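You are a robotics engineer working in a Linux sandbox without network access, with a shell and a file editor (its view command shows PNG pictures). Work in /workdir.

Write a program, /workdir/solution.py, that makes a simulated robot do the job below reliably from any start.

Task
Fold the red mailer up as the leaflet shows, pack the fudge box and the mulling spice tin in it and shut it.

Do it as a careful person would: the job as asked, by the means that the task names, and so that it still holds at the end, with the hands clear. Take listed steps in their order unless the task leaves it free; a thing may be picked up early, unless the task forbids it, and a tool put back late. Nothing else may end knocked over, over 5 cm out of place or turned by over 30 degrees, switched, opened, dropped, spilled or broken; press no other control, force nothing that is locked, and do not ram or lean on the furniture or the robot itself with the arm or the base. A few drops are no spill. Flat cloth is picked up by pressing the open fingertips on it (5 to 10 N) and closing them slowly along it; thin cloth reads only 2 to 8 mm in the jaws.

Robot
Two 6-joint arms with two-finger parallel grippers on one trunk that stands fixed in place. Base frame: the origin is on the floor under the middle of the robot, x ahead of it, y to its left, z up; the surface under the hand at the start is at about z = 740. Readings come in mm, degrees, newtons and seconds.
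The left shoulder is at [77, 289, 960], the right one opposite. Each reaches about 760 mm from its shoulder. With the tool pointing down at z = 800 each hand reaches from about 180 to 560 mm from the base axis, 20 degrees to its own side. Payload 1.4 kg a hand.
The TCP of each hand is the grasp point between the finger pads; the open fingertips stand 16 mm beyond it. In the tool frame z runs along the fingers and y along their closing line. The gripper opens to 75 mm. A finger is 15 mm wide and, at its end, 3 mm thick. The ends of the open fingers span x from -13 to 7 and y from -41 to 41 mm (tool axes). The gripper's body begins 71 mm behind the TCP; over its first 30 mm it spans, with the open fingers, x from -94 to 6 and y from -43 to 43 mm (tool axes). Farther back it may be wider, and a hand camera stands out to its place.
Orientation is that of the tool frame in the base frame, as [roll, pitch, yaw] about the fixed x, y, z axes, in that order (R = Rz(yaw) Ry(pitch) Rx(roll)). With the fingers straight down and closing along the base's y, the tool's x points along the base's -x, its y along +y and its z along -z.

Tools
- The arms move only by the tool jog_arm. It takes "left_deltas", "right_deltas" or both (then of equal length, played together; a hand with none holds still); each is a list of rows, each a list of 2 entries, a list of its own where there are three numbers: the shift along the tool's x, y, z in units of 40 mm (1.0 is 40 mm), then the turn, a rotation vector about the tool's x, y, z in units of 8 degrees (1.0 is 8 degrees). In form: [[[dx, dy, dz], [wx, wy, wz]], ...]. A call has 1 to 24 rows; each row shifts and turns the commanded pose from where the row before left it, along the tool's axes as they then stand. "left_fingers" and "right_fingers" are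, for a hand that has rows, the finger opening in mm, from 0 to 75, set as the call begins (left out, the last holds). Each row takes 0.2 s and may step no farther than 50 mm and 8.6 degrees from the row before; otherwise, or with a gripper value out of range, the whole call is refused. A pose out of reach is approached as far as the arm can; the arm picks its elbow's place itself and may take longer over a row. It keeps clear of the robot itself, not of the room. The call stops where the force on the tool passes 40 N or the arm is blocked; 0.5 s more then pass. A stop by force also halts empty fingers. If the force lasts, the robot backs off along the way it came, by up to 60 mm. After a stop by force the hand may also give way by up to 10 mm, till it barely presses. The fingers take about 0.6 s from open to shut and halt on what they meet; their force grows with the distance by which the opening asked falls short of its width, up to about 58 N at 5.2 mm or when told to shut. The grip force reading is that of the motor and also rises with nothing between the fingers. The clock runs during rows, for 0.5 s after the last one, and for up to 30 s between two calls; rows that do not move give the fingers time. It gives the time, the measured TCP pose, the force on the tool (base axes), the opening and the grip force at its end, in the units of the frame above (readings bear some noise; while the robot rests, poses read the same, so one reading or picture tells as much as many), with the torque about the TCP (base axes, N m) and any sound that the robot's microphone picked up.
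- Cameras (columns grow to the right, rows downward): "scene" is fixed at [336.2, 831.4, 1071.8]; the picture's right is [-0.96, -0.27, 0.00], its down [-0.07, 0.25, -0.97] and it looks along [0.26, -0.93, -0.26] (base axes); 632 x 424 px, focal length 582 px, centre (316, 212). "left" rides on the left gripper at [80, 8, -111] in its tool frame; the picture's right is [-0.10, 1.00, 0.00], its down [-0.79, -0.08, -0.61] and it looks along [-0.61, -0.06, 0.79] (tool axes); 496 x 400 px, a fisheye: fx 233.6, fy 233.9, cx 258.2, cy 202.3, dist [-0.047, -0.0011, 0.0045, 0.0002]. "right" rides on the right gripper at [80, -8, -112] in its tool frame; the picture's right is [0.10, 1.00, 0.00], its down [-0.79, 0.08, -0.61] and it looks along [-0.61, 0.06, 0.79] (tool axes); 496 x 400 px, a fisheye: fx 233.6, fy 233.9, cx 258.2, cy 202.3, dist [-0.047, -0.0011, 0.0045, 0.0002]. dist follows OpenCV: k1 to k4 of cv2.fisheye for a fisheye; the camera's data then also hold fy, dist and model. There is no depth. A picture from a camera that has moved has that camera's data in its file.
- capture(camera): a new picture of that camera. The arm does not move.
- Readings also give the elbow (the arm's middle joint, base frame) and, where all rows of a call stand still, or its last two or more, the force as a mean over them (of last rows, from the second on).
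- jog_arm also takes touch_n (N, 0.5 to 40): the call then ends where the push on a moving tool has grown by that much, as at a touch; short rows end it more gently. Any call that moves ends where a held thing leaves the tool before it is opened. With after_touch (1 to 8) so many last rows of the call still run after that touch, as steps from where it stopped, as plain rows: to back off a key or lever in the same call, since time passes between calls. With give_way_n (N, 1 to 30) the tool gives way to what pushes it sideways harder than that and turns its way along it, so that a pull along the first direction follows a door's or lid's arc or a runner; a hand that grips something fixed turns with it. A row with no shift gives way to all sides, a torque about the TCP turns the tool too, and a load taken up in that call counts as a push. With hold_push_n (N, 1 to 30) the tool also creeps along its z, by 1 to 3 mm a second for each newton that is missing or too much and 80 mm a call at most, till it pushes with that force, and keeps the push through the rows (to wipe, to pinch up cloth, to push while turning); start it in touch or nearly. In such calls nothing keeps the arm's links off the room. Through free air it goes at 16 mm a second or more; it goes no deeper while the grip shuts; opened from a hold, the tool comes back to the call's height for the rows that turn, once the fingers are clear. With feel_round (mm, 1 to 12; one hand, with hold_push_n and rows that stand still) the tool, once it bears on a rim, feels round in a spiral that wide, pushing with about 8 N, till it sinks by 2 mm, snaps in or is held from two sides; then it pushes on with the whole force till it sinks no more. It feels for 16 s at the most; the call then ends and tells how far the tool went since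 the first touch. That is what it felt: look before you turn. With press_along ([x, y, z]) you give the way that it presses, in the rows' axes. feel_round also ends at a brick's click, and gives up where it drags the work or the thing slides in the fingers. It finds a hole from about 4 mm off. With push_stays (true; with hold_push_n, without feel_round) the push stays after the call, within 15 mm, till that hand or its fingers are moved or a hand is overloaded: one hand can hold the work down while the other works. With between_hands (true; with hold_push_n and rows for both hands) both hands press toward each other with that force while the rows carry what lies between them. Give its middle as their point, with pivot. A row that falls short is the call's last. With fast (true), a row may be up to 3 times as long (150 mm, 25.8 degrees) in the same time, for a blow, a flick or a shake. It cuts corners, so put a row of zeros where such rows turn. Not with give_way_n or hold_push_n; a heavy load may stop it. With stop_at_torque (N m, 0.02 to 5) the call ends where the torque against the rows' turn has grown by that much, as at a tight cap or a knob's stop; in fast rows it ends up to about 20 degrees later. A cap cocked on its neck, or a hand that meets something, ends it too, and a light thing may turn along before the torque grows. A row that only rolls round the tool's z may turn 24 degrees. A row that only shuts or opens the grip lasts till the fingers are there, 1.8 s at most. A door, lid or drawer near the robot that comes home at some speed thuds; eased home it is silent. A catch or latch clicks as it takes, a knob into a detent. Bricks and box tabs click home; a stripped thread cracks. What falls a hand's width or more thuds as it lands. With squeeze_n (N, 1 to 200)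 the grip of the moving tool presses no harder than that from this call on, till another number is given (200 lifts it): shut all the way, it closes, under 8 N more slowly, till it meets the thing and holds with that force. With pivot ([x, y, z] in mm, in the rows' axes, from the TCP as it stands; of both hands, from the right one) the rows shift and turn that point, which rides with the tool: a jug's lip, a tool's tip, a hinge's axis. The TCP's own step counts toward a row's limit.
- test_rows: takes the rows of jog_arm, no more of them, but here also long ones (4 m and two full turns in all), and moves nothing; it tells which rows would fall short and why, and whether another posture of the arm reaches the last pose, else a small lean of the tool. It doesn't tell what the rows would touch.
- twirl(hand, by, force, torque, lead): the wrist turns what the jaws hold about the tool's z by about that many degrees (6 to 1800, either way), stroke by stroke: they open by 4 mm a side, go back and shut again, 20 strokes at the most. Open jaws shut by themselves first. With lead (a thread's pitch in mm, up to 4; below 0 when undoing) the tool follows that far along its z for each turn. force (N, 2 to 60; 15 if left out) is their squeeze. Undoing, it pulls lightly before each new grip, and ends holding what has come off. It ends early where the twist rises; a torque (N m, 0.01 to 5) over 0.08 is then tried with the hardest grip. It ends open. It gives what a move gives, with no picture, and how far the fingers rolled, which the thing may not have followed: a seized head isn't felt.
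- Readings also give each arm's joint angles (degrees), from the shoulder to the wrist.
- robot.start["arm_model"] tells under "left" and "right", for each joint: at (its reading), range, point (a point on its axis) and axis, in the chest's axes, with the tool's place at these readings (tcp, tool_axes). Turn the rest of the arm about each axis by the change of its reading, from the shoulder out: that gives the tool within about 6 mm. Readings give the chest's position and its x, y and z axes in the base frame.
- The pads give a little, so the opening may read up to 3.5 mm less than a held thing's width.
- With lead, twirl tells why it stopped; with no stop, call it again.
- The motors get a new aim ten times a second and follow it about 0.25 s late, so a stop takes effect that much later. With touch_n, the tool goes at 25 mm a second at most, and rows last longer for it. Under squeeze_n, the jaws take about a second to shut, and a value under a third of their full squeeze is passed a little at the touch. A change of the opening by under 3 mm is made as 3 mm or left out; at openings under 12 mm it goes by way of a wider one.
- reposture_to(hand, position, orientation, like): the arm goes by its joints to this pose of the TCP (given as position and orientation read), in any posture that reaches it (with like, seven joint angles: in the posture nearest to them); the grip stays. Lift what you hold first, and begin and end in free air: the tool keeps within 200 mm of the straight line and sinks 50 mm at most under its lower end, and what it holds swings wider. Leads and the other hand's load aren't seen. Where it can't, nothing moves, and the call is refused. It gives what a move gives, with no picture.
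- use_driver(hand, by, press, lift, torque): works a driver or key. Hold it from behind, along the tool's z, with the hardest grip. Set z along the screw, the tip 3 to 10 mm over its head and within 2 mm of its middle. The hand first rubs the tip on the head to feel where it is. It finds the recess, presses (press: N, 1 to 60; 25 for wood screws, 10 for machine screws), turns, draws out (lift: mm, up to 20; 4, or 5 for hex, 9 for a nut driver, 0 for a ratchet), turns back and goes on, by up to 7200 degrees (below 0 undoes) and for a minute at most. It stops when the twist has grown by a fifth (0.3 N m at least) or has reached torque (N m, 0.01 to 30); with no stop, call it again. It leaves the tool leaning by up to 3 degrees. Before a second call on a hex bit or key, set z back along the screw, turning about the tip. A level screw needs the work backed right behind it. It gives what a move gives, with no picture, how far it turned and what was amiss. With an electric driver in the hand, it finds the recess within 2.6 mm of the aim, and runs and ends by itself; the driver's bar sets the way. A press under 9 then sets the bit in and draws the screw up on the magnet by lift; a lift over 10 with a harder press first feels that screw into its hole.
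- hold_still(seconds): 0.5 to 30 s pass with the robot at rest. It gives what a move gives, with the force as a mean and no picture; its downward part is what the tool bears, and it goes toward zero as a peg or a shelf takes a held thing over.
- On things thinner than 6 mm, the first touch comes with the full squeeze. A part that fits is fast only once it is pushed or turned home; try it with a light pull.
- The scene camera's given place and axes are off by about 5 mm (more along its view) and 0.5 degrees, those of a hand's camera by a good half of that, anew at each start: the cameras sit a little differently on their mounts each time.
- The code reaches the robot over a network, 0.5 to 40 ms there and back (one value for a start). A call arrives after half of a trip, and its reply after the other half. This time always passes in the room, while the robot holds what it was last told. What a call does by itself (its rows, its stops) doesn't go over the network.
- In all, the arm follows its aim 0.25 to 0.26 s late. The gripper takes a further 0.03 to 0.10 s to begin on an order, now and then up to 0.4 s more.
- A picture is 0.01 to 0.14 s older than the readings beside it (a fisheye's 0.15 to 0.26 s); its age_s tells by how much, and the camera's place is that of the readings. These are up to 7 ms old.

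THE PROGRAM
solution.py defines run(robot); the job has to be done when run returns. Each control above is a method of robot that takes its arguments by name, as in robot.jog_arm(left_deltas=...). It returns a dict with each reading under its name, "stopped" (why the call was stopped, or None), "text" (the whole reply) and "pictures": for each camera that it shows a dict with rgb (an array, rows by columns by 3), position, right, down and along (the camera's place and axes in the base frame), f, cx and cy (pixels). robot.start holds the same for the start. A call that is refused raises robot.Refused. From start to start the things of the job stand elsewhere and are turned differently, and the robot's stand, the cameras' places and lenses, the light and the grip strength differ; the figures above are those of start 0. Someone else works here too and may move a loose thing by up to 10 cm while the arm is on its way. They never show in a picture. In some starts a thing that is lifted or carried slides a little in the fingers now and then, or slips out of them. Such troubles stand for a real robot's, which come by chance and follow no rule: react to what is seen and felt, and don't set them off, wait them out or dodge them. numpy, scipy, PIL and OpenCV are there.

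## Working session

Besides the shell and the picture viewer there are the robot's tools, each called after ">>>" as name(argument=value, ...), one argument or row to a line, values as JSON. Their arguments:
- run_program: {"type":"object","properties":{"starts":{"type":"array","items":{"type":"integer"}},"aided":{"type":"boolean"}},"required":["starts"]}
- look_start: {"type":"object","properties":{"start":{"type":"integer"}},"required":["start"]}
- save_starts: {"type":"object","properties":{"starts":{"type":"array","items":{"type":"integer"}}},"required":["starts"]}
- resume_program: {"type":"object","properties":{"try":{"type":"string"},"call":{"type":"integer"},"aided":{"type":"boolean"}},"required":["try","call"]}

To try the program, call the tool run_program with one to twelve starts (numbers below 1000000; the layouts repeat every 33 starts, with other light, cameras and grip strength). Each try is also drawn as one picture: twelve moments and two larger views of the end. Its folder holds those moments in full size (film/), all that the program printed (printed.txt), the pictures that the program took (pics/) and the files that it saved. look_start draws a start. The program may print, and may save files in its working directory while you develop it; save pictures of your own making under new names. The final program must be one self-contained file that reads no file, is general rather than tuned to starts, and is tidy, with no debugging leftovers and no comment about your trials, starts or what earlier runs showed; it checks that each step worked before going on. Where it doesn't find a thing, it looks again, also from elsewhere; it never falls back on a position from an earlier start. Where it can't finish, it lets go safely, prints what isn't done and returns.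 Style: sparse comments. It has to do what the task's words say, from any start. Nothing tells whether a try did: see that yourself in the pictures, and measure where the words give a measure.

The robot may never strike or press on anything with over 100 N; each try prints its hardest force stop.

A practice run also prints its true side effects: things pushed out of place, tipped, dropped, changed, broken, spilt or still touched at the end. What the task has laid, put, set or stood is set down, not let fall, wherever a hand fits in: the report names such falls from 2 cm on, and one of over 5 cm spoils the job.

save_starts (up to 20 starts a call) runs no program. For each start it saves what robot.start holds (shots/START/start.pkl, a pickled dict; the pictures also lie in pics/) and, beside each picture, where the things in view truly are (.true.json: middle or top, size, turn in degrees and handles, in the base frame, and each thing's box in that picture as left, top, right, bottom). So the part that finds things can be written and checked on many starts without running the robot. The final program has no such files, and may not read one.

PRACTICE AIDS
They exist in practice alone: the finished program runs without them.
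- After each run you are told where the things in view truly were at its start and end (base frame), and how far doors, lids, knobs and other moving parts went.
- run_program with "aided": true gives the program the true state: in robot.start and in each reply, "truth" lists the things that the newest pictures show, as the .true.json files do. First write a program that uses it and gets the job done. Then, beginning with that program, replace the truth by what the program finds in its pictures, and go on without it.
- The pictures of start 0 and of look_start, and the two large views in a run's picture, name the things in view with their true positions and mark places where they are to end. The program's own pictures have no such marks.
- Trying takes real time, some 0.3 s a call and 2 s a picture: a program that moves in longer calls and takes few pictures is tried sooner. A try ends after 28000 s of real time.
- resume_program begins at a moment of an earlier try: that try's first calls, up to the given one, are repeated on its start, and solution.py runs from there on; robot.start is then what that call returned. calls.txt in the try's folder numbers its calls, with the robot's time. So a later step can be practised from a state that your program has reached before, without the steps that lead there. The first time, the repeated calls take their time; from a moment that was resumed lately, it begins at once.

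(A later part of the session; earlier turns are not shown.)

>>> run_program(
  starts=[99000,99001,99003,99005,99007,99008,99009,99013,99014,99016,99022,99027],
)

```text
start 99000: the program ran to its end; ended at 788 s after 481 calls; force stops 0; side effects: none; picture: runs/103_start99000/film.png
truly, at the start (base frame, mm): red mailer middle [498.0, 41.0, 741.0], turned -127.0 degrees; fudge box middle [527.0, 300.0, 749.0], turned -6.0 degrees; red mailer inside top [501.0, 39.0, 743.0], turned -127.0 degrees; mulling spice tin middle [609.0, -400.0, 749.0], turned 157.0 degrees; red mailer left front ear middle [497.0, 185.0, 741.0], turned to -0.0 degrees (shut 90.0, open 0.0)
truly, at the end (base frame, mm): red mailer middle [390.0, -5.0, 741.0], turned -92.0 degrees; fudge box middle [393.0, -5.0, 752.0], turned -91.0 degrees; red mailer inside top [394.0, -5.0, 743.0], turned -92.0 degrees; mulling spice tin middle [392.0, -6.0, 770.0], turned -92.0 degrees; red mailer right wall top middle [387.0, -95.0, 805.0], turned to 90.1 degrees (shut 90.0, open 0.0); red mailer left wall top middle [393.0, 85.0, 804.0], turned to 90.6 degrees (shut 90.0, open 0.0); red mailer right outer wall middle [386.0, -98.0, 773.0], turned to 89.6 degrees (shut 90.0, open 0.0); red mailer left outer wall middle [393.0, 89.0, 773.0], turned to 89.6 degrees (shut 90.0, open 0.0); red mailer right inner wall middle [387.0, -91.0, 774.0], turned to 89.3 degrees (shut 90.0, open 0.0); red mailer left inner wall middle [393.0, 82.0, 773.0], turned to 88.7 degrees (shut 90.0, open 0.0); red mailer left lid wing middle [393.0, 75.0, 779.0], turned to 94.3 degrees (shut 90.0, open 0.0); red mailer front wall middle [333.0, -3.0, 773.0], turned to 89.2 degrees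 (shut 90.0, open 0.0); red mailer tuck flap middle [336.0, -3.0, 772.0], turned to 88.4 degrees (shut 90.0, open 0.0); red mailer lid middle [390.0, -5.0, 802.0], turned to 91.2 degrees (shut 90.0, open 0.0); red mailer back wall middle [446.0, -7.0, 773.0], turned to 91.2 degrees (shut 90.0, open 0.0)
truly, parts that move: red mailer left front ear turns from 90 (shut) to 0 (open) degrees: -0 at the start, -9.5 to 172 on the way, 89.5 at the end; red mailer front wall turns from 90 (shut) to 0 (open) degrees: 0 at the start, 0 to 142.3 on the way, 89.2 at the end; red mailer left outer wall turns from 90 (shut) to 0 (open) degrees: -0 at the start, -0.7 to 90.4 on the way, 89.6 at the end; red mailer left wall top turns from 90 (shut) to 0 (open) degrees: 0 at the start, 0 to 98.8 on the way, 90.6 at the end; red mailer left inner wall turns from 90 (shut) to 0 (open) degrees: 0 at the start, -0.1 to 110 on the way, 88.7 at the end; red mailer right front ear turns from 90 (shut) to 0 (open) degrees: -0 at the start, -9.5 to 172 on the way, 89.5 at the end; red mailer right inner wall turns from 90 (shut) to 0 (open) degrees: 0 at the start, 0 to 99.5 on the way, 89.3 at the end; red mailer right wall top turns from 90 (shut) to 0 (open) degrees: 0 at the start, 0 to 99.3 on the way, 90.1 at the end
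The mailer is folded, packed and shut.

start 99001: the program ran to its end; ended at 704 s after 406 calls; force stops 0; side effects: none; picture: runs/103_start99001/film.png
truly, at the start (base frame, mm): red mailer middle [428.0, 37.0, 741.0], turned -15.0 degrees; fudge box middle [311.0, 364.0, 749.0], turned -174.0 degrees; red mailer inside top [429.0, 41.0, 743.0], turned -15.0 degrees; mulling spice tin middle [390.0, -237.0, 749.0], turned -66.0 degrees; red mailer left lid wing middle [373.0, 233.0, 741.0], turned to 0.0 degrees (shut 90.0, open 0.0); red mailer left back ear middle [340.0, 151.0, 741.0], turned to 0.0 degrees (shut 90.0, open 0.0); red mailer lid middle [474.0, 205.0, 741.0], turned to -0.0 degrees (shut 90.0, open 0.0); red mailer back wall middle [451.0, 122.0, 741.0], turned to -0.0 degrees (shut 90.0, open 0.0); red mailer left front ear middle [294.0, -16.0, 741.0], turned to -0.0 degrees (shut 90.0, open 0.0); red mailer tuck flap middle [496.0, 285.0, 741.0], turned to -0.0 degrees (shut 90.0, open 0.0); red mailer left outer wall middle [307.0, 70.0, 741.0], turned to -0.0 degrees (shut 90.0, open 0.0); red mailer left wall top middle [274.0, 79.0, 741.0], turned to 0.0 degrees (shut 90.0, open 0.0); red mailer front wall middle [405.0, -48.0, 741.0], turned to 0.0 degrees (shut 90.0, open 0.0); red mailer left inner wall middle [241.0, 88.0, 741.0], turned to 0.0 degrees (shut 90.0, open 0.0); red mailer right lid wing middle [576.0, 178.0, 741.0], turned to 0.0 degrees (shut 90.0, open 0.0); red mailer right back ear middle [562.0, 90.0, 741.0], turned to 0.0 degrees (shut 90.0, open 0.0)
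truly, at the end (base frame, mm): red mailer middle [389.0, -2.0, 741.0], turned -91.0 degrees; fudge box middle [392.0, -4.0, 752.0], turned 90.0 degrees; red mailer inside top [393.0, -2.0, 743.0], turned -91.0 degrees; mulling spice tin middle [389.0, 0.0, 770.0], turned 89.0 degrees; red mailer right wall top middle [388.0, -92.0, 804.0], turned to 90.5 degrees (shut 90.0, open 0.0); red mailer right front ear middle [356.0, -91.0, 772.0], turned to 89.5 degrees (shut 90.0, open 0.0); red mailer left wall top middle [391.0, 88.0, 804.0], turned to 90.6 degrees (shut 90.0, open 0.0); red mailer right outer wall middle [388.0, -96.0, 773.0], turned to 89.6 degrees (shut 90.0, open 0.0); red mailer right inner wall middle [388.0, -88.0, 773.0], turned to 88.8 degrees (shut 90.0, open 0.0); red mailer left outer wall middle [391.0, 92.0, 773.0], turned to 89.6 degrees (shut 90.0, open 0.0); red mailer left inner wall middle [391.0, 84.0, 773.0], turned to 88.8 degrees (shut 90.0, open 0.0); red mailer left lid wing middle [392.0, 78.0, 779.0], turned to 94.2 degrees (shut 90.0, open 0.0); red mailer lid middle [390.0, -2.0, 802.0], turned to 91.2 degrees (shut 90.0, open 0.0); red mailer front wall middle [332.0, -1.0, 773.0], turned to 89.2 degrees (shut 90.0, open 0.0); red mailer tuck flap middle [335.0, -1.0, 772.0], turned to 88.4 degrees (shut 90.0, open 0.0); red mailer back wall middle [445.0, -3.0, 773.0], turned to 91.2 degrees (shut 90.0, open 0.0)
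truly, parts that move: red mailer left lid wing turns from 90 (shut) to 0 (open) degrees: 0 at the start, 0 to 172 on the way, 94.2 at the end; red mailer left back ear turns from 90 (shut) to 0 (open) degrees: 0 at the start, -78.2 to 160.2 on the way, 89.5 at the end; red mailer lid turns from 90 (shut) to 0 (open) degrees: -0 at the start, -30.3 to 91.2 on the way, 91.2 at the end; red mailer back wall turns from 90 (shut) to 0 (open) degrees: -0 at the start, -0.1 to 161.3 on the way, 91.2 at the end; red mailer left front ear turns from 90 (shut) to 0 (open) degrees: -0 at the start, -12.4 to 172 on the way, 89.5 at the end; red mailer tuck flap turns from 90 (shut) to 0 (open) degrees: -0 at the start, -0 to 117 on the way, 88.4 at the end; red mailer left outer wall turns from 90 (shut) to 0 (open) degrees: -0 at the start, -0 to 90.4 on the way, 89.6 at the end; red mailer left wall top turns from 90 (shut) to 0 (open) degrees: 0 at the start, -0.1 to 98.9 on the way, 90.6 at the end
The mailer is folded, packed and shut.

start 99003: the program ran to its end; ended at 763 s after 461 calls; force stops 0; side effects: none; picture: runs/103_start99003/film.png
truly, at the start (base frame, mm): red mailer middle [446.0, 32.0, 741.0], turned -70.0 degrees; fudge box middle [530.0, 288.0, 749.0], turned 11.0 degrees; red mailer inside top [450.0, 33.0, 743.0], turned -70.0 degrees; mulling spice tin middle [420.0, -378.0, 749.0], turned 51.0 degrees; red mailer right front ear middle [405.0, -106.0, 741.0], turned to -0.0 degrees (shut 90.0, open 0.0); red mailer front wall middle [364.0, 1.0, 741.0], turned to 0.0 degrees (shut 90.0, open 0.0); red mailer right outer wall middle [489.0, -85.0, 741.0], turned to -0.0 degrees (shut 90.0, open 0.0); red mailer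 right wall top middle [502.0, -118.0, 741.0], turned to 0.0 degrees (shut 90.0, open 0.0); red mailer right inner wall middle [514.0, -150.0, 741.0], turned to 0.0 degrees (shut 90.0, open 0.0); red mailer left front ear middle [324.0, 110.0, 741.0], turned to -0.0 degrees (shut 90.0, open 0.0); red mailer right back ear middle [567.0, -45.0, 741.0], turned to 0.0 degrees (shut 90.0, open 0.0); red mailer left inner wall middle [378.0, 214.0, 741.0], turned to 0.0 degrees (shut 90.0, open 0.0); red mailer back wall middle [528.0, 63.0, 741.0], turned to -0.0 degrees (shut 90.0, open 0.0); red mailer left outer wall middle [402.0, 149.0, 741.0], turned to -0.0 degrees (shut 90.0, open 0.0); red mailer left wall top middle [390.0, 182.0, 741.0], turned to 0.0 degrees (shut 90.0, open 0.0); red mailer left back ear middle [487.0, 170.0, 741.0], turned to 0.0 degrees (shut 90.0, open 0.0)
truly, at the end (base frame, mm): red mailer middle [399.0, -1.0, 741.0], turned -90.0 degrees; fudge box middle [401.0, -4.0, 752.0], turned -89.0 degrees; red mailer inside top [403.0, -1.0, 743.0], turned -90.0 degrees; mulling spice tin middle [399.0, 1.0, 770.0], turned 90.0 degrees; red mailer right wall top middle [399.0, -91.0, 804.0], turned to 90.7 degrees (shut 90.0, open 0.0); red mailer right front ear middle [367.0, -91.0, 772.0], turned to 89.5 degrees (shut 90.0, open 0.0); red mailer left wall top middle [400.0, 89.0, 804.0], turned to 91.1 degrees (shut 90.0, open 0.0); red mailer right outer wall middle [399.0, -95.0, 773.0], turned to 89.6 degrees (shut 90.0, open 0.0); red mailer right inner wall middle [399.0, -87.0, 773.0], turned to 88.6 degrees (shut 90.0, open 0.0); red mailer left outer wall middle [400.0, 92.0, 773.0], turned to 89.6 degrees (shut 90.0, open 0.0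); red mailer left inner wall middle [400.0, 85.0, 773.0], turned to 88.2 degrees (shut 90.0, open 0.0); red mailer left lid wing middle [401.0, 79.0, 779.0], turned to 94.2 degrees (shut 90.0, open 0.0); red mailer front wall middle [343.0, -1.0, 773.0], turned to 89.3 degrees (shut 90.0, open 0.0); red mailer lid middle [400.0, -1.0, 802.0], turned to 91.3 degrees (shut 90.0, open 0.0); red mailer tuck flap middle [346.0, -1.0, 772.0], turned to 88.3 degrees (shut 90.0, open 0.0); red mailer back wall middle [455.0, -2.0, 773.0], turned to 91.1 degrees (shut 90.0, open 0.0)
truly, parts that move: red mailer right front ear turns from 90 (shut) to 0 (open) degrees: -0 at the start, -9.9 to 172 on the way, 89.5 at the end; red mailer front wall turns from 90 (shut) to 0 (open) degrees: 0 at the start, 0 to 142.4 on the way, 89.3 at the end; red mailer right outer wall turns from 90 (shut) to 0 (open) degrees: -0 at the start, -0 to 90.4 on the way, 89.6 at the end; red mailer right wall top turns from 90 (shut) to 0 (open) degrees: 0 at the start, 0 to 99.3 on the way, 90.7 at the end; red mailer right inner wall turns from 90 (shut) to 0 (open) degrees: 0 at the start, 0 to 102.9 on the way, 88.6 at the end; red mailer left front ear turns from 90 (shut) to 0 (open) degrees: -0 at the start, -9.9 to 172 on the way, 89.5 at the end; red mailer right back ear turns from 90 (shut) to 0 (open) degrees: 0 at the start, -76.9 to 172 on the way, 89.5 at the end; red mailer left inner wall turns from 90 (shut) to 0 (open) degrees: 0 at the start, 0 to 106.9 on the way, 88.2 at the end
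The mailer is folded, packed and shut.

start 99005: the program ran to its end; ended at 751 s after 444 calls; force stops 1, the hardest at 42 N; side effects: none; picture: runs/103_start99005/film.png
truly, at the start (base frame, mm): red mailer middle [306.0, -35.0, 741.0], turned -109.0 degrees; fudge box middle [405.0, 353.0, 749.0], turned -28.0 degrees; red mailer inside top [309.0, -37.0, 743.0], turned -109.0 degrees; mulling spice tin middle [578.0, -286.0, 749.0], turned 71.0 degrees; red mailer left front ear middle [261.0, 102.0, 741.0], turned to -0.0 degrees (shut 90.0, open 0.0); red mailer left wall top middle [357.0, 116.0, 741.0], turned to 0.0 degrees (shut 90.0, open 0.0); red mailer left inner wall middle [369.0, 148.0, 741.0], turned to 0.0 degrees (shut 90.0, open 0.0); red mailer left outer wall middle [346.0, 83.0, 741.0], turned to -0.0 degrees (shut 90.0, open 0.0); red mailer left back ear middle [425.0, 45.0, 741.0], turned to 0.0 degrees (shut 90.0, open 0.0); red mailer front wall middle [223.0, -7.0, 741.0], turned to 0.0 degrees (shut 90.0, open 0.0); red mailer back wall middle [389.0, -64.0, 741.0], turned to -0.0 degrees (shut 90.0, open 0.0); red mailer left lid wing middle [505.0, 7.0, 741.0], turned to 0.0 degrees (shut 90.0, open 0.0); red mailer right front ear middle [186.0, -116.0, 741.0], turned to -0.0 degrees (shut 90.0, open 0.0); red mailer right inner wall middle [242.0, -219.0, 741.0], turned to 0.0 degrees (shut 90.0, open 0.0); red mailer lid middle [471.0, -92.0, 741.0], turned to -0.0 degrees (shut 90.0, open 0.0); red mailer right outer wall middle [265.0, -154.0, 741.0], turned to -0.0 degrees (shut 90.0, open 0.0)
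truly, at the end (base frame, mm): red mailer middle [395.0, -4.0, 741.0], turned -91.0 degrees; fudge box middle [398.0, -9.0, 752.0], turned -90.0 degrees; red mailer inside top [399.0, -4.0, 743.0], turned -91.0 degrees; mulling spice tin middle [394.0, -4.0, 770.0], turned -91.0 degrees; red mailer left wall top middle [396.0, 86.0, 804.0], turned to 91.6 degrees (shut 90.0, open 0.0); red mailer right wall top middle [394.0, -94.0, 805.0], turned to 90.1 degrees (shut 90.0, open 0.0); red mailer left outer wall middle [396.0, 90.0, 773.0], turned to 89.6 degrees (shut 90.0, open 0.0); red mailer right outer wall middle [394.0, -97.0, 773.0], turned to 89.6 degrees (shut 90.0, open 0.0); red mailer left inner wall middle [396.0, 82.0, 773.0], turned to 87.8 degrees (shut 90.0, open 0.0); red mailer right inner wall middle [394.0, -90.0, 774.0], turned to 89.3 degrees (shut 90.0, open 0.0); red mailer left lid wing middle [396.0, 76.0, 779.0], turned to 94.7 degrees (shut 90.0, open 0.0); red mailer right lid wing middle [395.0, -84.0, 779.0], turned to 93.9 degrees (shut 90.0, open 0.0); red mailer front wall middle [338.0, -3.0, 773.0], turned to 89.2 degrees (shut 90.0, open 0.0); red mailer lid middle [395.0, -4.0, 802.0], turned to 91.3 degrees (shut 90.0, open 0.0); red mailer tuck flap middle [341.0, -3.0, 772.0], turned to 88.3 degrees (shut 90.0, open 0.0); red mailer back wall middle [451.0, -4.0, 773.0], turned to 91.1 degrees (shut 90.0, open 0.0)
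truly, parts that move: red mailer left front ear turns from 90 (shut) to 0 (open) degrees: -0 at the start, -9.1 to 172 on the way, 89.5 at the end; red mailer left wall top turns from 90 (shut) to 0 (open) degrees: 0 at the start, 0 to 99.2 on the way, 91.6 at the end; red mailer left inner wall turns from 90 (shut) to 0 (open) degrees: 0 at the start, -0.1 to 110.2 on the way, 87.8 at the end; red mailer left outer wall turns from 90 (shut) to 0 (open) degrees: -0 at the start, -0 to 90.4 on the way, 89.6 at the end; red mailer left back ear turns from 90 (shut) to 0 (open) degrees: 0 at the start, -76.8 to 161.9 on the way, 89.5 at the end; red mailer front wall turns from 90 (shut) to 0 (open) degrees: 0 at the start, 0 to 142 on the way, 89.2 at the end; red mailer back wall turns from 90 (shut) to 0 (open) degrees: -0 at the start, -0 to 160.8 on the way, 91.1 at the end; red mailer left lid wing turns from 90 (shut) to 0 (open) degrees: 0 at the start, 0 to 172 on the way, 94.7 at the end
The mailer is folded, packed and shut.

start 99007: the program ran to its end; ended at 790 s after 469 calls; force stops 0; side effects: none; picture: runs/103_start99007/film.png
truly, at the start (base frame, mm): red mailer middle [457.0, -36.0, 741.0], turned -147.0 degrees; fudge box middle [559.0, 350.0, 749.0], turned -71.0 degrees; red mailer inside top [459.0, -39.0, 743.0], turned -147.0 degrees; mulling spice tin middle [435.0, -352.0, 749.0], turned 8.0 degrees; red mailer right back ear middle [407.0, -171.0, 741.0], turned to 0.0 degrees (shut 90.0, open 0.0); red mailer right wall top middle [322.0, -123.0, 741.0], turned to 0.0 degrees (shut 90.0, open 0.0); red mailer right inner wall middle [294.0, -141.0, 741.0], turned to 0.0 degrees (shut 90.0, open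 0.0); red mailer right outer wall middle [352.0, -104.0, 741.0], turned to -0.0 degrees (shut 90.0, open 0.0); red mailer right lid wing middle [463.0, -240.0, 741.0], turned to 0.0 degrees (shut 90.0, open 0.0); red mailer right front ear middle [313.0, -25.0, 741.0], turned to -0.0 degrees (shut 90.0, open 0.0); red mailer back wall middle [504.0, -110.0, 741.0], turned to -0.0 degrees (shut 90.0, open 0.0); red mailer lid middle [551.0, -182.0, 741.0], turned to -0.0 degrees (shut 90.0, open 0.0); red mailer front wall middle [409.0, 38.0, 741.0], turned to 0.0 degrees (shut 90.0, open 0.0); red mailer tuck flap middle [596.0, -252.0, 741.0], turned to -0.0 degrees (shut 90.0, open 0.0); red mailer left back ear middle [600.0, -46.0, 741.0], turned to 0.0 degrees (shut 90.0, open 0.0); red mailer left lid wing middle [640.0, -126.0, 741.0], turned to 0.0 degrees (shut 90.0, open 0.0)
truly, at the end (base frame, mm): red mailer middle [402.0, -2.0, 741.0], turned -92.0 degrees; fudge box middle [401.0, -6.0, 752.0], turned -90.0 degrees; red mailer inside top [406.0, -2.0, 743.0], turned -92.0 degrees; mulling spice tin middle [400.0, -4.0, 770.0], turned 89.0 degrees; red mailer right wall top middle [400.0, -92.0, 804.0], turned to 90.5 degrees (shut 90.0, open 0.0); red mailer left wall top middle [405.0, 89.0, 804.0], turned to 91.4 degrees (shut 90.0, open 0.0); red mailer right outer wall middle [399.0, -95.0, 773.0], turned to 89.6 degrees (shut 90.0, open 0.0); red mailer left outer wall middle [405.0, 92.0, 773.0], turned to 89.6 degrees (shut 90.0, open 0.0); red mailer right inner wall middle [400.0, -88.0, 773.0], turned to 88.8 degrees (shut 90.0, open 0.0); red mailer left inner wall middle [405.0, 85.0, 773.0], turned to 88.0 degrees (shut 90.0, open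 0.0); red mailer left lid wing middle [405.0, 79.0, 779.0], turned to 94.4 degrees (shut 90.0, open 0.0); red mailer lid middle [402.0, -2.0, 802.0], turned to 91.2 degrees (shut 90.0, open 0.0); red mailer front wall middle [345.0, 0.0, 773.0], turned to 89.2 degrees (shut 90.0, open 0.0); red mailer tuck flap middle [348.0, 0.0, 772.0], turned to 88.4 degrees (shut 90.0, open 0.0); red mailer back wall middle [458.0, -3.0, 773.0], turned to 91.2 degrees (shut 90.0, open 0.0)
truly, parts that move: red mailer right back ear turns from 90 (shut) to 0 (open) degrees: 0 at the start, -76.8 to 167.6 on the way, 89.5 at the end; red mailer right wall top turns from 90 (shut) to 0 (open) degrees: 0 at the start, -0.1 to 99.1 on the way, 90.5 at the end; red mailer right inner wall turns from 90 (shut) to 0 (open) degrees: 0 at the start, 0 to 100 on the way, 88.8 at the end; red mailer right outer wall turns from 90 (shut) to 0 (open) degrees: -0 at the start, -0 to 90.4 on the way, 89.6 at the end; red mailer right lid wing turns from 90 (shut) to 0 (open) degrees: 0 at the start, 0 to 172 on the way, 94.4 at the end; red mailer right front ear turns from 90 (shut) to 0 (open) degrees: -0 at the start, -9 to 172 on the way, 89.5 at the end; red mailer back wall turns from 90 (shut) to 0 (open) degrees: -0 at the start, -0 to 160.8 on the way, 91.2 at the end; red mailer lid turns from 90 (shut) to 0 (open) degrees: -0 at the start, -29.1 to 91.2 on the way, 91.2 at the end
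The mailer is folded, packed and shut.

start 99008: the program ran to its end; ended at 960 s after 569 calls; force stops 0; side effects: none; picture: runs/103_start99008/film.png
truly, at the start (base frame, mm): red mailer middle [389.0, 14.0, 741.0], turned -95.0 degrees; fudge box middle [399.0, 395.0, 749.0], turned 141.0 degrees; red mailer inside top [393.0, 14.0, 743.0], turned -95.0 degrees; mulling spice tin middle [526.0, -218.0, 749.0], turned -51.0 degrees; red mailer left front ear middle [312.0, 136.0, 741.0], turned to -0.0 degrees (shut 90.0, open 0.0); red mailer left outer wall middle [400.0, 139.0, 741.0], turned to -0.0 degrees (shut 90.0, open 0.0); red mailer left wall top middle [403.0, 174.0, 741.0], turned to 0.0 degrees (shut 90.0, open 0.0); red mailer left inner wall middle [405.0, 208.0, 741.0], turned to 0.0 degrees (shut 90.0, open 0.0); red mailer front wall middle [302.0, 22.0, 741.0], turned to 0.0 degrees (shut 90.0, open 0.0); red mailer left back ear middle [485.0, 122.0, 741.0], turned to 0.0 degrees (shut 90.0, open 0.0); red mailer back wall middle [477.0, 7.0, 741.0], turned to -0.0 degrees (shut 90.0, open 0.0); red mailer right front ear middle [293.0, -93.0, 741.0], turned to -0.0 degrees (shut 90.0, open 0.0); red mailer right outer wall middle [379.0, -110.0, 741.0], turned to -0.0 degrees (shut 90.0, open 0.0); red mailer left lid wing middle [572.0, 105.0, 741.0], turned to 0.0 degrees (shut 90.0, open 0.0); red mailer lid middle [563.0, 0.0, 741.0], turned to -0.0 degrees (shut 90.0, open 0.0); red mailer right back ear middle [466.0, -107.0, 741.0], turned to 0.0 degrees (shut 90.0, open 0.0)
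truly, at the end (base frame, mm): red mailer middle [408.0, -5.0, 741.0], turned -92.0 degrees; fudge box middle [408.0, -6.0, 752.0], turned 88.0 degrees; red mailer inside top [412.0, -5.0, 743.0], turned -92.0 degrees; mulling spice tin middle [405.0, -5.0, 770.0], turned 89.0 degrees; red mailer right wall top middle [405.0, -95.0, 805.0], turned to 90.4 degrees (shut 90.0, open 0.0); red mailer left wall top middle [411.0, 85.0, 805.0], turned to 89.3 degrees (shut 90.0, open 0.0); red mailer right outer wall middle [405.0, -99.0, 773.0], turned to 89.6 degrees (shut 90.0, open 0.0); red mailer right inner wall middle [405.0, -91.0, 773.0], turned to 88.9 degrees (shut 90.0, open 0.0); red mailer left outer wall middle [411.0, 88.0, 773.0], turned to 89.6 degrees (shut 90.0, open 0.0); red mailer left inner wall middle [411.0, 81.0, 774.0], turned to 90.0 degrees (shut 90.0, open 0.0); red mailer left lid wing middle [412.0, 75.0, 779.0], turned to 95.0 degrees (shut 90.0, open 0.0); red mailer lid middle [408.0, -5.0, 802.0], turned to 91.2 degrees (shut 90.0, open 0.0); red mailer front wall middle [351.0, -3.0, 773.0], turned to 89.2 degrees (shut 90.0, open 0.0); red mailer tuck flap middle [354.0, -3.0, 772.0], turned to 88.4 degrees (shut 90.0, open 0.0); red mailer back wall middle [464.0, -7.0, 773.0], turned to 91.2 degrees (shut 90.0, open 0.0)
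truly, parts that move: red mailer left front ear turns from 90 (shut) to 0 (open) degrees: -0 at the start, -9.3 to 172 on the way, 89.5 at the end; red mailer left outer wall turns from 90 (shut) to 0 (open) degrees: -0 at the start, -0 to 90.4 on the way, 89.6 at the end; red mailer left wall top turns from 90 (shut) to 0 (open) degrees: 0 at the start, 0 to 97.9 on the way, 89.3 at the end; red mailer left inner wall turns from 90 (shut) to 0 (open) degrees: 0 at the start, -0.1 to 109.3 on the way, 90 at the end; red mailer front wall turns from 90 (shut) to 0 (open) degrees: 0 at the start, 0 to 142.1 on the way, 89.2 at the end; red mailer left back ear turns from 90 (shut) to 0 (open) degrees: 0 at the start, -74.7 to 159.4 on the way, 89.5 at the end; red mailer back wall turns from 90 (shut) to 0 (open) degrees: -0 at the start, -0 to 160.2 on the way, 91.2 at the end; red mailer right front ear turns from 90 (shut) to 0 (open) degrees: -0 at the start, -9.3 to 172 on the way, 89.5 at the end
The mailer is folded, packed and shut.

start 99009: the program ran to its end; ended at 809 s after 472 calls; force stops 1, the hardest at 40 N; side effects: none; picture: runs/103_start99009/film.png
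truly, at the start (base frame, mm): red mailer middle [363.0, -49.0, 741.0], turned -92.0 degrees; fudge box middle [559.0, 157.0, 749.0], turned 28.0 degrees; red mailer inside top [367.0, -50.0, 743.0], turned -92.0 degrees; mulling spice tin middle [495.0, -272.0, 749.0], turned 85.0 degrees; red mailer right inner wall middle [357.0, -244.0, 741.0], turned to 0.0 degrees (shut 90.0, open 0.0); red mailer left inner wall middle [369.0, 145.0, 741.0], turned to 0.0 degrees (shut 90.0, open 0.0); red mailer right wall top middle [358.0, -209.0, 741.0], turned to 0.0 degrees (shut 90.0, open 0.0); red mailer left wall top middle [368.0, 110.0, 741.0], turned to 0.0 degrees (shut 90.0, open 0.0); red mailer right front ear middle [273.0, -162.0, 741.0], turned to -0.0 degrees (shut 90.0, open 0.0); red mailer right outer wall middle [359.0, -174.0, 741.0], turned to -0.0 degrees (shut 90.0, open 0.0); red mailer left front ear middle [280.0, 68.0, 741.0], turned to -0.0 degrees (shut 90.0, open 0.0); red mailer left outer wall middle [367.0, 75.0, 741.0], turned to -0.0 degrees (shut 90.0, open 0.0); red mailer right back ear middle [446.0, -167.0, 741.0], turned to 0.0 degrees (shut 90.0, open 0.0)
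truly, at the end (base frame, mm): red mailer middle [395.0, -5.0, 741.0], turned -92.0 degrees; red mailer inside top [399.0, -5.0, 743.0], turned -92.0 degrees; mulling spice tin middle [399.0, -4.0, 770.0], turned -93.0 degrees; red mailer right wall top middle [392.0, -95.0, 804.0], turned to 90.8 degrees (shut 90.0, open 0.0); red mailer right outer wall middle [392.0, -99.0, 773.0], turned to 89.6 degrees (shut 90.0, open 0.0); red mailer left wall top middle [398.0, 85.0, 804.0], turned to 90.7 degrees (shut 90.0, open 0.0); red mailer right inner wall middle [392.0, -91.0, 773.0], turned to 88.6 degrees (shut 90.0, open 0.0); red mailer left outer wall middle [398.0, 88.0, 773.0], turned to 89.6 degrees (shut 90.0, open 0.0); red mailer left inner wall middle [398.0, 81.0, 773.0], turned to 88.7 degrees (shut 90.0, open 0.0); red mailer left lid wing middle [399.0, 75.0, 779.0], turned to 93.9 degrees (shut 90.0, open 0.0); red mailer lid middle [395.0, -5.0, 802.0], turned to 91.2 degrees (shut 90.0, open 0.0); red mailer front wall middle [338.0, -3.0, 773.0], turned to 89.2 degrees (shut 90.0, open 0.0); red mailer tuck flap middle [341.0, -3.0, 772.0], turned to 88.4 degrees (shut 90.0, open 0.0); red mailer back wall middle [451.0, -7.0, 773.0], turned to 91.2 degrees (shut 90.0, open 0.0)
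truly, parts that move: red mailer right inner wall turns from 90 (shut) to 0 (open) degrees: 0 at the start, 0 to 109.1 on the way, 88.6 at the end; red mailer left inner wall turns from 90 (shut) to 0 (open) degrees: 0 at the start, 0 to 99.3 on the way, 88.7 at the end; red mailer right wall top turns from 90 (shut) to 0 (open) degrees: 0 at the start, -0.1 to 99.2 on the way, 90.8 at the end; red mailer left wall top turns from 90 (shut) to 0 (open) degrees: 0 at the start, -0.1 to 98.1 on the way, 90.7 at the end; red mailer right front ear turns from 90 (shut) to 0 (open) degrees: -0 at the start, -8.9 to 172 on the way, 89.5 at the end; red mailer right outer wall turns from 90 (shut) to 0 (open) degrees: -0 at the start, -0 to 90.4 on the way, 89.6 at the end; red mailer left front ear turns from 90 (shut) to 0 (open) degrees: -0 at the start, -8.9 to 172 on the way, 89.5 at the end; red mailer left outer wall turns from 90 (shut) to 0 (open) degrees: -0 at the start, -0 to 90.4 on the way, 89.6 at the end
The mailer is folded, packed and shut.

start 99013: the program ran to its end; ended at 800 s after 476 calls; force stops 0; side effects: none; picture: runs/103_start99013/film.png
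truly, at the start (base frame, mm): red mailer middle [406.0, 78.0, 741.0], turned -74.0 degrees; fudge box middle [277.0, 409.0, 749.0], turned -10.0 degrees; red mailer inside top [410.0, 79.0, 743.0], turned -74.0 degrees; mulling spice tin middle [468.0, -221.0, 749.0], turned 7.0 degrees; red mailer left inner wall middle [351.0, 264.0, 741.0], turned to 0.0 degrees (shut 90.0, open 0.0); red mailer left wall top middle [361.0, 232.0, 741.0], turned to 0.0 degrees (shut 90.0, open 0.0); red mailer left outer wall middle [371.0, 198.0, 741.0], turned to -0.0 degrees (shut 90.0, open 0.0); red mailer left front ear middle [291.0, 164.0, 741.0], turned to -0.0 degrees (shut 90.0, open 0.0); red mailer left back ear middle [457.0, 213.0, 741.0], turned to 0.0 degrees (shut 90.0, open 0.0); red mailer front wall middle [322.0, 53.0, 741.0], turned to 0.0 degrees (shut 90.0, open 0.0); red mailer back wall middle [491.0, 103.0, 741.0], turned to -0.0 degrees (shut 90.0, open 0.0); red mailer left lid wing middle [544.0, 229.0, 741.0], turned to 0.0 degrees (shut 90.0, open 0.0); red mailer lid middle [574.0, 128.0, 741.0], turned to -0.0 degrees (shut 90.0, open 0.0); red mailer right front ear middle [356.0, -57.0, 741.0], turned to -0.0 degrees (shut 90.0, open 0.0); red mailer right outer wall middle [442.0, -42.0, 741.0], turned to -0.0 degrees (shut 90.0, open 0.0); red mailer right back ear middle [522.0, -7.0, 741.0], turned to 0.0 degrees (shut 90.0, open 0.0)
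truly, at the end (base frame, mm): red mailer middle [418.0, 0.0, 741.0], turned -88.0 degrees; fudge box middle [416.0, 2.0, 752.0], turned -87.0 degrees; red mailer inside top [422.0, 0.0, 743.0], turned -88.0 degrees; mulling spice tin middle [413.0, -1.0, 770.0], turned 93.0 degrees; red mailer right wall top middle [421.0, -90.0, 805.0], turned to 89.7 degrees (shut 90.0, open 0.0); red mailer left wall top middle [415.0, 91.0, 805.0], turned to 89.3 degrees (shut 90.0, open 0.0); red mailer right outer wall middle [421.0, -93.0, 773.0], turned to 89.6 degrees (shut 90.0, open 0.0); red mailer left outer wall middle [415.0, 94.0, 773.0], turned to 89.6 degrees (shut 90.0, open 0.0); red mailer right inner wall middle [421.0, -86.0, 774.0], turned to 89.6 degrees (shut 90.0, open 0.0); red mailer left inner wall middle [415.0, 87.0, 774.0], turned to 90.1 degrees (shut 90.0, open 0.0); red mailer left lid wing middle [416.0, 81.0, 779.0], turned to 94.2 degrees (shut 90.0, open 0.0); red mailer front wall middle [361.0, -2.0, 773.0], turned to 89.3 degrees (shut 90.0, open 0.0); red mailer tuck flap middle [364.0, -2.0, 772.0], turned to 88.3 degrees (shut 90.0, open 0.0); red mailer lid middle [418.0, 0.0, 802.0], turned to 91.3 degrees (shut 90.0, open 0.0); red mailer back wall middle [474.0, 2.0, 773.0], turned to 91.1 degrees (shut 90.0, open 0.0)
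truly, parts that move: red mailer left inner wall turns from 90 (shut) to 0 (open) degrees: 0 at the start, 0 to 109.1 on the way, 90.1 at the end; red mailer left wall top turns from 90 (shut) to 0 (open) degrees: 0 at the start, 0 to 98 on the way, 89.3 at the end; red mailer left outer wall turns from 90 (shut) to 0 (open) degrees: -0 at the start, -0 to 90.4 on the way, 89.6 at the end; red mailer left front ear turns from 90 (shut) to 0 (open) degrees: -0 at the start, -9.1 to 172 on the way, 89.5 at the end; red mailer left back ear turns from 90 (shut) to 0 (open) degrees: 0 at the start, -75 to 158.5 on the way, 89.5 at the end; red mailer front wall turns from 90 (shut) to 0 (open) degrees: 0 at the start, -0.2 to 142.1 on the way, 89.3 at the end; red mailer back wall turns from 90 (shut) to 0 (open) degrees: -0 at the start, -0 to 160.3 on the way, 91.1 at the end; red mailer left lid wing turns from 90 (shut) to 0 (open) degrees: 0 at the start, -0.1 to 172 on the way, 94.2 at the end
The mailer is folded, packed and shut.

start 99014: the program ran to its end; ended at 867 s after 516 calls; force stops 0; side effects: none; picture: runs/103_start99014/film.png
truly, at the start (base frame, mm): red mailer middle [438.0, -72.0, 741.0], turned -73.0 degrees; fudge box middle [408.0, 343.0, 749.0], turned -82.0 degrees; red mailer inside top [442.0, -70.0, 743.0], turned -73.0 degrees; mulling spice tin middle [352.0, -353.0, 749.0], turned 19.0 degrees; red mailer right front ear middle [389.0, -207.0, 741.0], turned to -0.0 degrees (shut 90.0, open 0.0); red mailer front wall middle [354.0, -97.0, 741.0], turned to 0.0 degrees (shut 90.0, open 0.0); red mailer right outer wall middle [475.0, -191.0, 741.0], turned to -0.0 degrees (shut 90.0, open 0.0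); red mailer right wall top middle [485.0, -225.0, 741.0], turned to 0.0 degrees (shut 90.0, open 0.0); red mailer right inner wall middle [495.0, -257.0, 741.0], turned to 0.0 degrees (shut 90.0, open 0.0); red mailer left front ear middle [322.0, 13.0, 741.0], turned to -0.0 degrees (shut 90.0, open 0.0); red mailer right back ear middle [555.0, -157.0, 741.0], turned to 0.0 degrees (shut 90.0, open 0.0); red mailer back wall middle [523.0, -46.0, 741.0], turned to -0.0 degrees (shut 90.0, open 0.0); red mailer left outer wall middle [402.0, 48.0, 741.0], turned to -0.0 degrees (shut 90.0, open 0.0); red mailer left wall top middle [392.0, 81.0, 741.0], turned to 0.0 degrees (shut 90.0, open 0.0); red mailer left back ear middle [488.0, 63.0, 741.0], turned to 0.0 degrees (shut 90.0, open 0.0); red mailer right lid wing middle [636.0, -122.0, 741.0], turned to 0.0 degrees (shut 90.0, open 0.0)
truly, at the end (base frame, mm): red mailer middle [397.0, 5.0, 741.0], turned -91.0 degrees; fudge box middle [399.0, 3.0, 752.0], turned -91.0 degrees; red mailer inside top [401.0, 5.0, 743.0], turned -91.0 degrees; mulling spice tin middle [395.0, 3.0, 770.0], turned 89.0 degrees; red mailer right wall top middle [396.0, -85.0, 804.0], turned to 90.8 degrees (shut 90.0, open 0.0); red mailer left wall top middle [399.0, 96.0, 805.0], turned to 90.0 degrees (shut 90.0, open 0.0); red mailer right outer wall middle [396.0, -88.0, 773.0], turned to 89.6 degrees (shut 90.0, open 0.0); red mailer right inner wall middle [396.0, -81.0, 773.0], turned to 88.6 degrees (shut 90.0, open 0.0); red mailer left outer wall middle [399.0, 99.0, 773.0], turned to 89.6 degrees (shut 90.0, open 0.0); red mailer left inner wall middle [399.0, 92.0, 774.0], turned to 89.3 degrees (shut 90.0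, open 0.0); red mailer left lid wing middle [400.0, 86.0, 779.0], turned to 94.3 degrees (shut 90.0, open 0.0); red mailer lid middle [397.0, 5.0, 802.0], turned to 91.2 degrees (shut 90.0, open 0.0); red mailer front wall middle [340.0, 6.0, 773.0], turned to 89.2 degrees (shut 90.0, open 0.0); red mailer tuck flap middle [343.0, 6.0, 772.0], turned to 88.4 degrees (shut 90.0, open 0.0); red mailer back wall middle [453.0, 4.0, 773.0], turned to 91.2 degrees (shut 90.0, open 0.0)
truly, parts that move: red mailer right front ear turns from 90 (shut) to 0 (open) degrees: -0 at the start, -7.8 to 172 on the way, 89.5 at the end; red mailer front wall turns from 90 (shut) to 0 (open) degrees: 0 at the start, 0 to 141.2 on the way, 89.2 at the end; red mailer right outer wall turns from 90 (shut) to 0 (open) degrees: -0 at the start, -0 to 90.4 on the way, 89.6 at the end; red mailer right wall top turns from 90 (shut) to 0 (open) degrees: 0 at the start, 0 to 99.3 on the way, 90.8 at the end; red mailer right inner wall turns from 90 (shut) to 0 (open) degrees: 0 at the start, 0 to 104.5 on the way, 88.6 at the end; red mailer left front ear turns from 90 (shut) to 0 (open) degrees: -0 at the start, -7.8 to 172 on the way, 89.5 at the end; red mailer right back ear turns from 90 (shut) to 0 (open) degrees: 0 at the start, -77.4 to 171.7 on the way, 89.5 at the end; red mailer back wall turns from 90 (shut) to 0 (open) degrees: -0 at the start, -0 to 161 on the way, 91.2 at the end
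The mailer is folded, packed and shut.

start 99016: the program ran to its end; ended at 742 s after 433 calls; force stops 0; side effects: none; picture: runs/103_start99016/film.png
truly, at the start (base frame, mm): red mailer middle [288.0, 16.0, 741.0], turned -71.0 degrees; fudge box middle [371.0, 303.0, 749.0], turned 10.0 degrees; red mailer inside top [292.0, 18.0, 743.0], turned -71.0 degrees; mulling spice tin middle [404.0, -293.0, 749.0], turned -68.0 degrees; red mailer left back ear middle [334.0, 153.0, 741.0], turned to 0.0 degrees (shut 90.0, open 0.0); red mailer left outer wall middle [248.0, 135.0, 741.0], turned to -0.0 degrees (shut 90.0, open 0.0); red mailer left wall top middle [237.0, 168.0, 741.0], turned to 0.0 degrees (shut 90.0, open 0.0); red mailer back wall middle [372.0, 45.0, 741.0], turned to -0.0 degrees (shut 90.0, open 0.0); red mailer left inner wall middle [226.0, 200.0, 741.0], turned to 0.0 degrees (shut 90.0, open 0.0); red mailer left lid wing middle [420.0, 172.0, 741.0], turned to 0.0 degrees (shut 90.0, open 0.0); red mailer left front ear middle [169.0, 98.0, 741.0], turned to -0.0 degrees (shut 90.0, open 0.0); red mailer right front ear middle [243.0, -120.0, 741.0], turned to -0.0 degrees (shut 90.0, open 0.0); red mailer lid middle [453.0, 72.0, 741.0], turned to -0.0 degrees (shut 90.0, open 0.0); red mailer right outer wall middle [328.0, -102.0, 741.0], turned to -0.0 degrees (shut 90.0, open 0.0); red mailer front wall middle [205.0, -12.0, 741.0], turned to 0.0 degrees (shut 90.0, open 0.0); red mailer right wall top middle [339.0, -135.0, 741.0], turned to 0.0 degrees (shut 90.0, open 0.0)
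truly, at the end (base frame, mm): red mailer middle [388.0, -4.0, 741.0], turned -93.0 degrees; fudge box middle [390.0, -4.0, 752.0], turned -93.0 degrees; red mailer inside top [392.0, -5.0, 743.0], turned -93.0 degrees; mulling spice tin middle [389.0, -2.0, 770.0], turned 87.0 degrees; red mailer right wall top middle [383.0, -95.0, 804.0], turned to 91.0 degrees (shut 90.0, open 0.0); red mailer left wall top middle [392.0, 86.0, 804.0], turned to 90.5 degrees (shut 90.0, open 0.0); red mailer right outer wall middle [383.0, -98.0, 773.0], turned to 89.6 degrees (shut 90.0, open 0.0); red mailer left outer wall middle [392.0, 89.0, 773.0], turned to 89.6 degrees (shut 90.0, open 0.0); red mailer right inner wall middle [383.0, -91.0, 773.0], turned to 88.3 degrees (shut 90.0, open 0.0); red mailer left inner wall middle [392.0, 82.0, 773.0], turned to 88.9 degrees (shut 90.0, open 0.0); red mailer left lid wing middle [393.0, 76.0, 779.0], turned to 93.9 degrees (shut 90.0, open 0.0); red mailer front wall middle [331.0, -2.0, 773.0], turned to 89.2 degrees (shut 90.0, open 0.0); red mailer lid middle [388.0, -4.0, 802.0], turned to 91.2 degrees (shut 90.0, open 0.0); red mailer tuck flap middle [334.0, -2.0, 772.0], turned to 88.4 degrees (shut 90.0, open 0.0); red mailer back wall middle [444.0, -7.0, 773.0], turned to 91.2 degrees (shut 90.0, open 0.0)
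truly, parts that move: red mailer left back ear turns from 90 (shut) to 0 (open) degrees: 0 at the start, -77 to 159.7 on the way, 89.5 at the end; red mailer left outer wall turns from 90 (shut) to 0 (open) degrees: -0 at the start, -0 to 90.4 on the way, 89.6 at the end; red mailer left wall top turns from 90 (shut) to 0 (open) degrees: 0 at the start, -0.1 to 98.7 on the way, 90.5 at the end; red mailer back wall turns from 90 (shut) to 0 (open) degrees: -0 at the start, -0 to 160.9 on the way, 91.2 at the end; red mailer left inner wall turns from 90 (shut) to 0 (open) degrees: 0 at the start, -0.1 to 99.5 on the way, 88.9 at the end; red mailer left lid wing turns from 90 (shut) to 0 (open) degrees: 0 at the start, 0 to 172 on the way, 93.9 at the end; red mailer left front ear turns from 90 (shut) to 0 (open) degrees: -0 at the start, -8 to 172 on the way, 89.5 at the end; red mailer right front ear turns from 90 (shut) to 0 (open) degrees: -0 at the start, -8 to 172 on the way, 89.5 at the end
The mailer is folded, packed and shut.

start 99022: the program ran to its end; ended at 783 s after 459 calls; force stops 0; side effects: none; picture: runs/103_start99022/film.png
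truly, at the start (base frame, mm): red mailer middle [369.0, 4.0, 741.0], turned -116.0 degrees; fudge box middle [386.0, 382.0, 749.0], turned -163.0 degrees; red mailer inside top [372.0, 2.0, 743.0], turned -116.0 degrees; mulling spice tin middle [512.0, -288.0, 749.0], turned 61.0 degrees; red mailer left front ear middle [341.0, 145.0, 741.0], turned to -0.0 degrees (shut 90.0, open 0.0); red mailer left wall top middle [439.0, 147.0, 741.0], turned to 0.0 degrees (shut 90.0, open 0.0); red mailer left inner wall middle [453.0, 178.0, 741.0], turned to 0.0 degrees (shut 90.0, open 0.0); red mailer left outer wall middle [423.0, 116.0, 741.0], turned to -0.0 degrees (shut 90.0, open 0.0); red mailer front wall middle [290.0, 42.0, 741.0], turned to 0.0 degrees (shut 90.0, open 0.0); red mailer left back ear middle [497.0, 69.0, 741.0], turned to 0.0 degrees (shut 90.0, open 0.0); red mailer back wall middle [448.0, -35.0, 741.0], turned to -0.0 degrees (shut 90.0, open 0.0); red mailer right front ear middle [241.0, -62.0, 741.0], turned to -0.0 degrees (shut 90.0, open 0.0); red mailer left lid wing middle [572.0, 22.0, 741.0], turned to 0.0 degrees (shut 90.0, open 0.0); red mailer right outer wall middle [314.0, -109.0, 741.0], turned to -0.0 degrees (shut 90.0, open 0.0); red mailer lid middle [526.0, -73.0, 741.0], turned to -0.0 degrees (shut 90.0, open 0.0); red mailer right inner wall middle [284.0, -171.0, 741.0], turned to 0.0 degrees (shut 90.0, open 0.0)
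truly, at the end (base frame, mm): red mailer middle [402.0, -6.0, 741.0], turned -91.0 degrees; fudge box middle [404.0, -6.0, 752.0], turned 90.0 degrees; red mailer inside top [406.0, -6.0, 743.0], turned -91.0 degrees; mulling spice tin middle [401.0, -3.0, 770.0], turned 90.0 degrees; red mailer right wall top middle [400.0, -96.0, 804.0], turned to 90.7 degrees (shut 90.0, open 0.0); red mailer left wall top middle [403.0, 85.0, 804.0], turned to 90.5 degrees (shut 90.0, open 0.0); red mailer right outer wall middle [400.0, -99.0, 773.0], turned to 89.6 degrees (shut 90.0, open 0.0); red mailer left outer wall middle [403.0, 88.0, 773.0], turned to 89.6 degrees (shut 90.0, open 0.0); red mailer right inner wall middle [400.0, -92.0, 773.0], turned to 88.6 degrees (shut 90.0, open 0.0); red mailer left inner wall middle [403.0, 81.0, 773.0], turned to 88.9 degrees (shut 90.0, open 0.0); red mailer left lid wing middle [404.0, 75.0, 779.0], turned to 94.2 degrees (shut 90.0, open 0.0); red mailer lid middle [402.0, -6.0, 802.0], turned to 91.2 degrees (shut 90.0, open 0.0); red mailer front wall middle [345.0, -5.0, 773.0], turned to 89.2 degrees (shut 90.0, open 0.0); red mailer tuck flap middle [348.0, -5.0, 772.0], turned to 88.4 degrees (shut 90.0, open 0.0); red mailer back wall middle [457.0, -7.0, 773.0], turned to 91.2 degrees (shut 90.0, open 0.0)
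truly, parts that move: red mailer left front ear turns from 90 (shut) to 0 (open) degrees: -0 at the start, -7.8 to 172 on the way, 89.5 at the end; red mailer left wall top turns from 90 (shut) to 0 (open) degrees: 0 at the start, 0 to 99 on the way, 90.5 at the end; red mailer left inner wall turns from 90 (shut) to 0 (open) degrees: 0 at the start, 0 to 109.4 on the way, 88.9 at the end; red mailer left outer wall turns from 90 (shut) to 0 (open) degrees: -0 at the start, -0 to 90.4 on the way, 89.6 at the end; red mailer front wall turns from 90 (shut) to 0 (open) degrees: 0 at the start, 0 to 141.3 on the way, 89.2 at the end; red mailer left back ear turns from 90 (shut) to 0 (open) degrees: 0 at the start, -76.6 to 161 on the way, 89.5 at the end; red mailer back wall turns from 90 (shut) to 0 (open) degrees: -0 at the start, -0 to 160.8 on the way, 91.2 at the end; red mailer right front ear turns from 90 (shut) to 0 (open) degrees: -0 at the start, -7.8 to 172 on the way, 89.5 at the end
The mailer is folded, packed and shut.

start 99027: the program ran to its end; ended at 739 s after 426 calls; force stops 0; side effects: none; picture: runs/103_start99027/film.png
truly, at the start (base frame, mm): red mailer middle [426.0, -223.0, 741.0], turned -36.0 degrees; fudge box middle [364.0, 112.0, 749.0], turned 7.0 degrees; red mailer inside top [428.0, -220.0, 743.0], turned -36.0 degrees; mulling spice tin middle [390.0, -452.0, 749.0], turned 145.0 degrees; red mailer left inner wall middle [269.0, -109.0, 741.0], turned to 0.0 degrees (shut 90.0, open 0.0); red mailer left wall top middle [297.0, -129.0, 741.0], turned to 0.0 degrees (shut 90.0, open 0.0); red mailer left back ear middle [384.0, -85.0, 741.0], turned to 0.0 degrees (shut 90.0, open 0.0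); red mailer left outer wall middle [325.0, -149.0, 741.0], turned to -0.0 degrees (shut 90.0, open 0.0); red mailer left lid wing middle [444.0, -20.0, 741.0], turned to 0.0 degrees (shut 90.0, open 0.0); red mailer left front ear middle [282.0, -225.0, 741.0], turned to -0.0 degrees (shut 90.0, open 0.0); red mailer front wall middle [374.0, -294.0, 741.0], turned to 0.0 degrees (shut 90.0, open 0.0); red mailer back wall middle [478.0, -152.0, 741.0], turned to -0.0 degrees (shut 90.0, open 0.0); red mailer lid middle [529.0, -82.0, 741.0], turned to -0.0 degrees (shut 90.0, open 0.0); red mailer right front ear middle [468.0, -361.0, 741.0], turned to -0.0 degrees (shut 90.0, open 0.0); red mailer tuck flap middle [578.0, -16.0, 741.0], turned to -0.0 degrees (shut 90.0, open 0.0); red mailer right outer wall middle [527.0, -297.0, 741.0], turned to -0.0 degrees (shut 90.0, open 0.0)
truly, at the end (base frame, mm): red mailer middle [402.0, 8.0, 741.0], turned -90.0 degrees; fudge box middle [405.0, 7.0, 752.0], turned -89.0 degrees; red mailer inside top [406.0, 8.0, 743.0], turned -90.0 degrees; mulling spice tin middle [403.0, 4.0, 770.0], turned -90.0 degrees; red mailer left wall top middle [402.0, 98.0, 804.0], turned to 91.5 degrees (shut 90.0, open 0.0); red mailer left outer wall middle [402.0, 102.0, 773.0], turned to 89.6 degrees (shut 90.0, open 0.0); red mailer right wall top middle [402.0, -82.0, 804.0], turned to 90.8 degrees (shut 90.0, open 0.0); red mailer left inner wall middle [402.0, 94.0, 773.0], turned to 87.9 degrees (shut 90.0, open 0.0); red mailer left lid wing middle [403.0, 88.0, 779.0], turned to 94.2 degrees (shut 90.0, open 0.0); red mailer right outer wall middle [402.0, -86.0, 773.0], turned to 89.6 degrees (shut 90.0, open 0.0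); red mailer right inner wall middle [402.0, -78.0, 773.0], turned to 88.5 degrees (shut 90.0, open 0.0); red mailer lid middle [402.0, 8.0, 802.0], turned to 91.2 degrees (shut 90.0, open 0.0); red mailer front wall middle [345.0, 8.0, 773.0], turned to 89.2 degrees (shut 90.0, open 0.0); red mailer tuck flap middle [348.0, 8.0, 772.0], turned to 88.4 degrees (shut 90.0, open 0.0); red mailer back wall middle [458.0, 8.0, 773.0], turned to 91.2 degrees (shut 90.0, open 0.0)
truly, parts that move: red mailer left inner wall turns from 90 (shut) to 0 (open) degrees: 0 at the start, 0 to 107.5 on the way, 87.9 at the end; red mailer left wall top turns from 90 (shut) to 0 (open) degrees: 0 at the start, -0.1 to 98.2 on the way, 91.5 at the end; red mailer left back ear turns from 90 (shut) to 0 (open) degrees: 0 at the start, -75.9 to 159.7 on the way, 89.5 at the end; red mailer left outer wall turns from 90 (shut) to 0 (open) degrees: -0 at the start, -0 to 90.4 on the way, 89.6 at the end; red mailer left lid wing turns from 90 (shut) to 0 (open) degrees: 0 at the start, 0 to 172 on the way, 94.2 at the end; red mailer left front ear turns from 90 (shut) to 0 (open) degrees: -0 at the start, -8.4 to 172 on the way, 89.5 at the end; red mailer front wall turns from 90 (shut) to 0 (open) degrees: 0 at the start, 0 to 141.5 on the way, 89.2 at the end; red mailer back wall turns from 90 (shut) to 0 (open) degrees: -0 at the start, -0 to 160.6 on the way, 91.2 at the end
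The mailer is folded, packed and shut.
```

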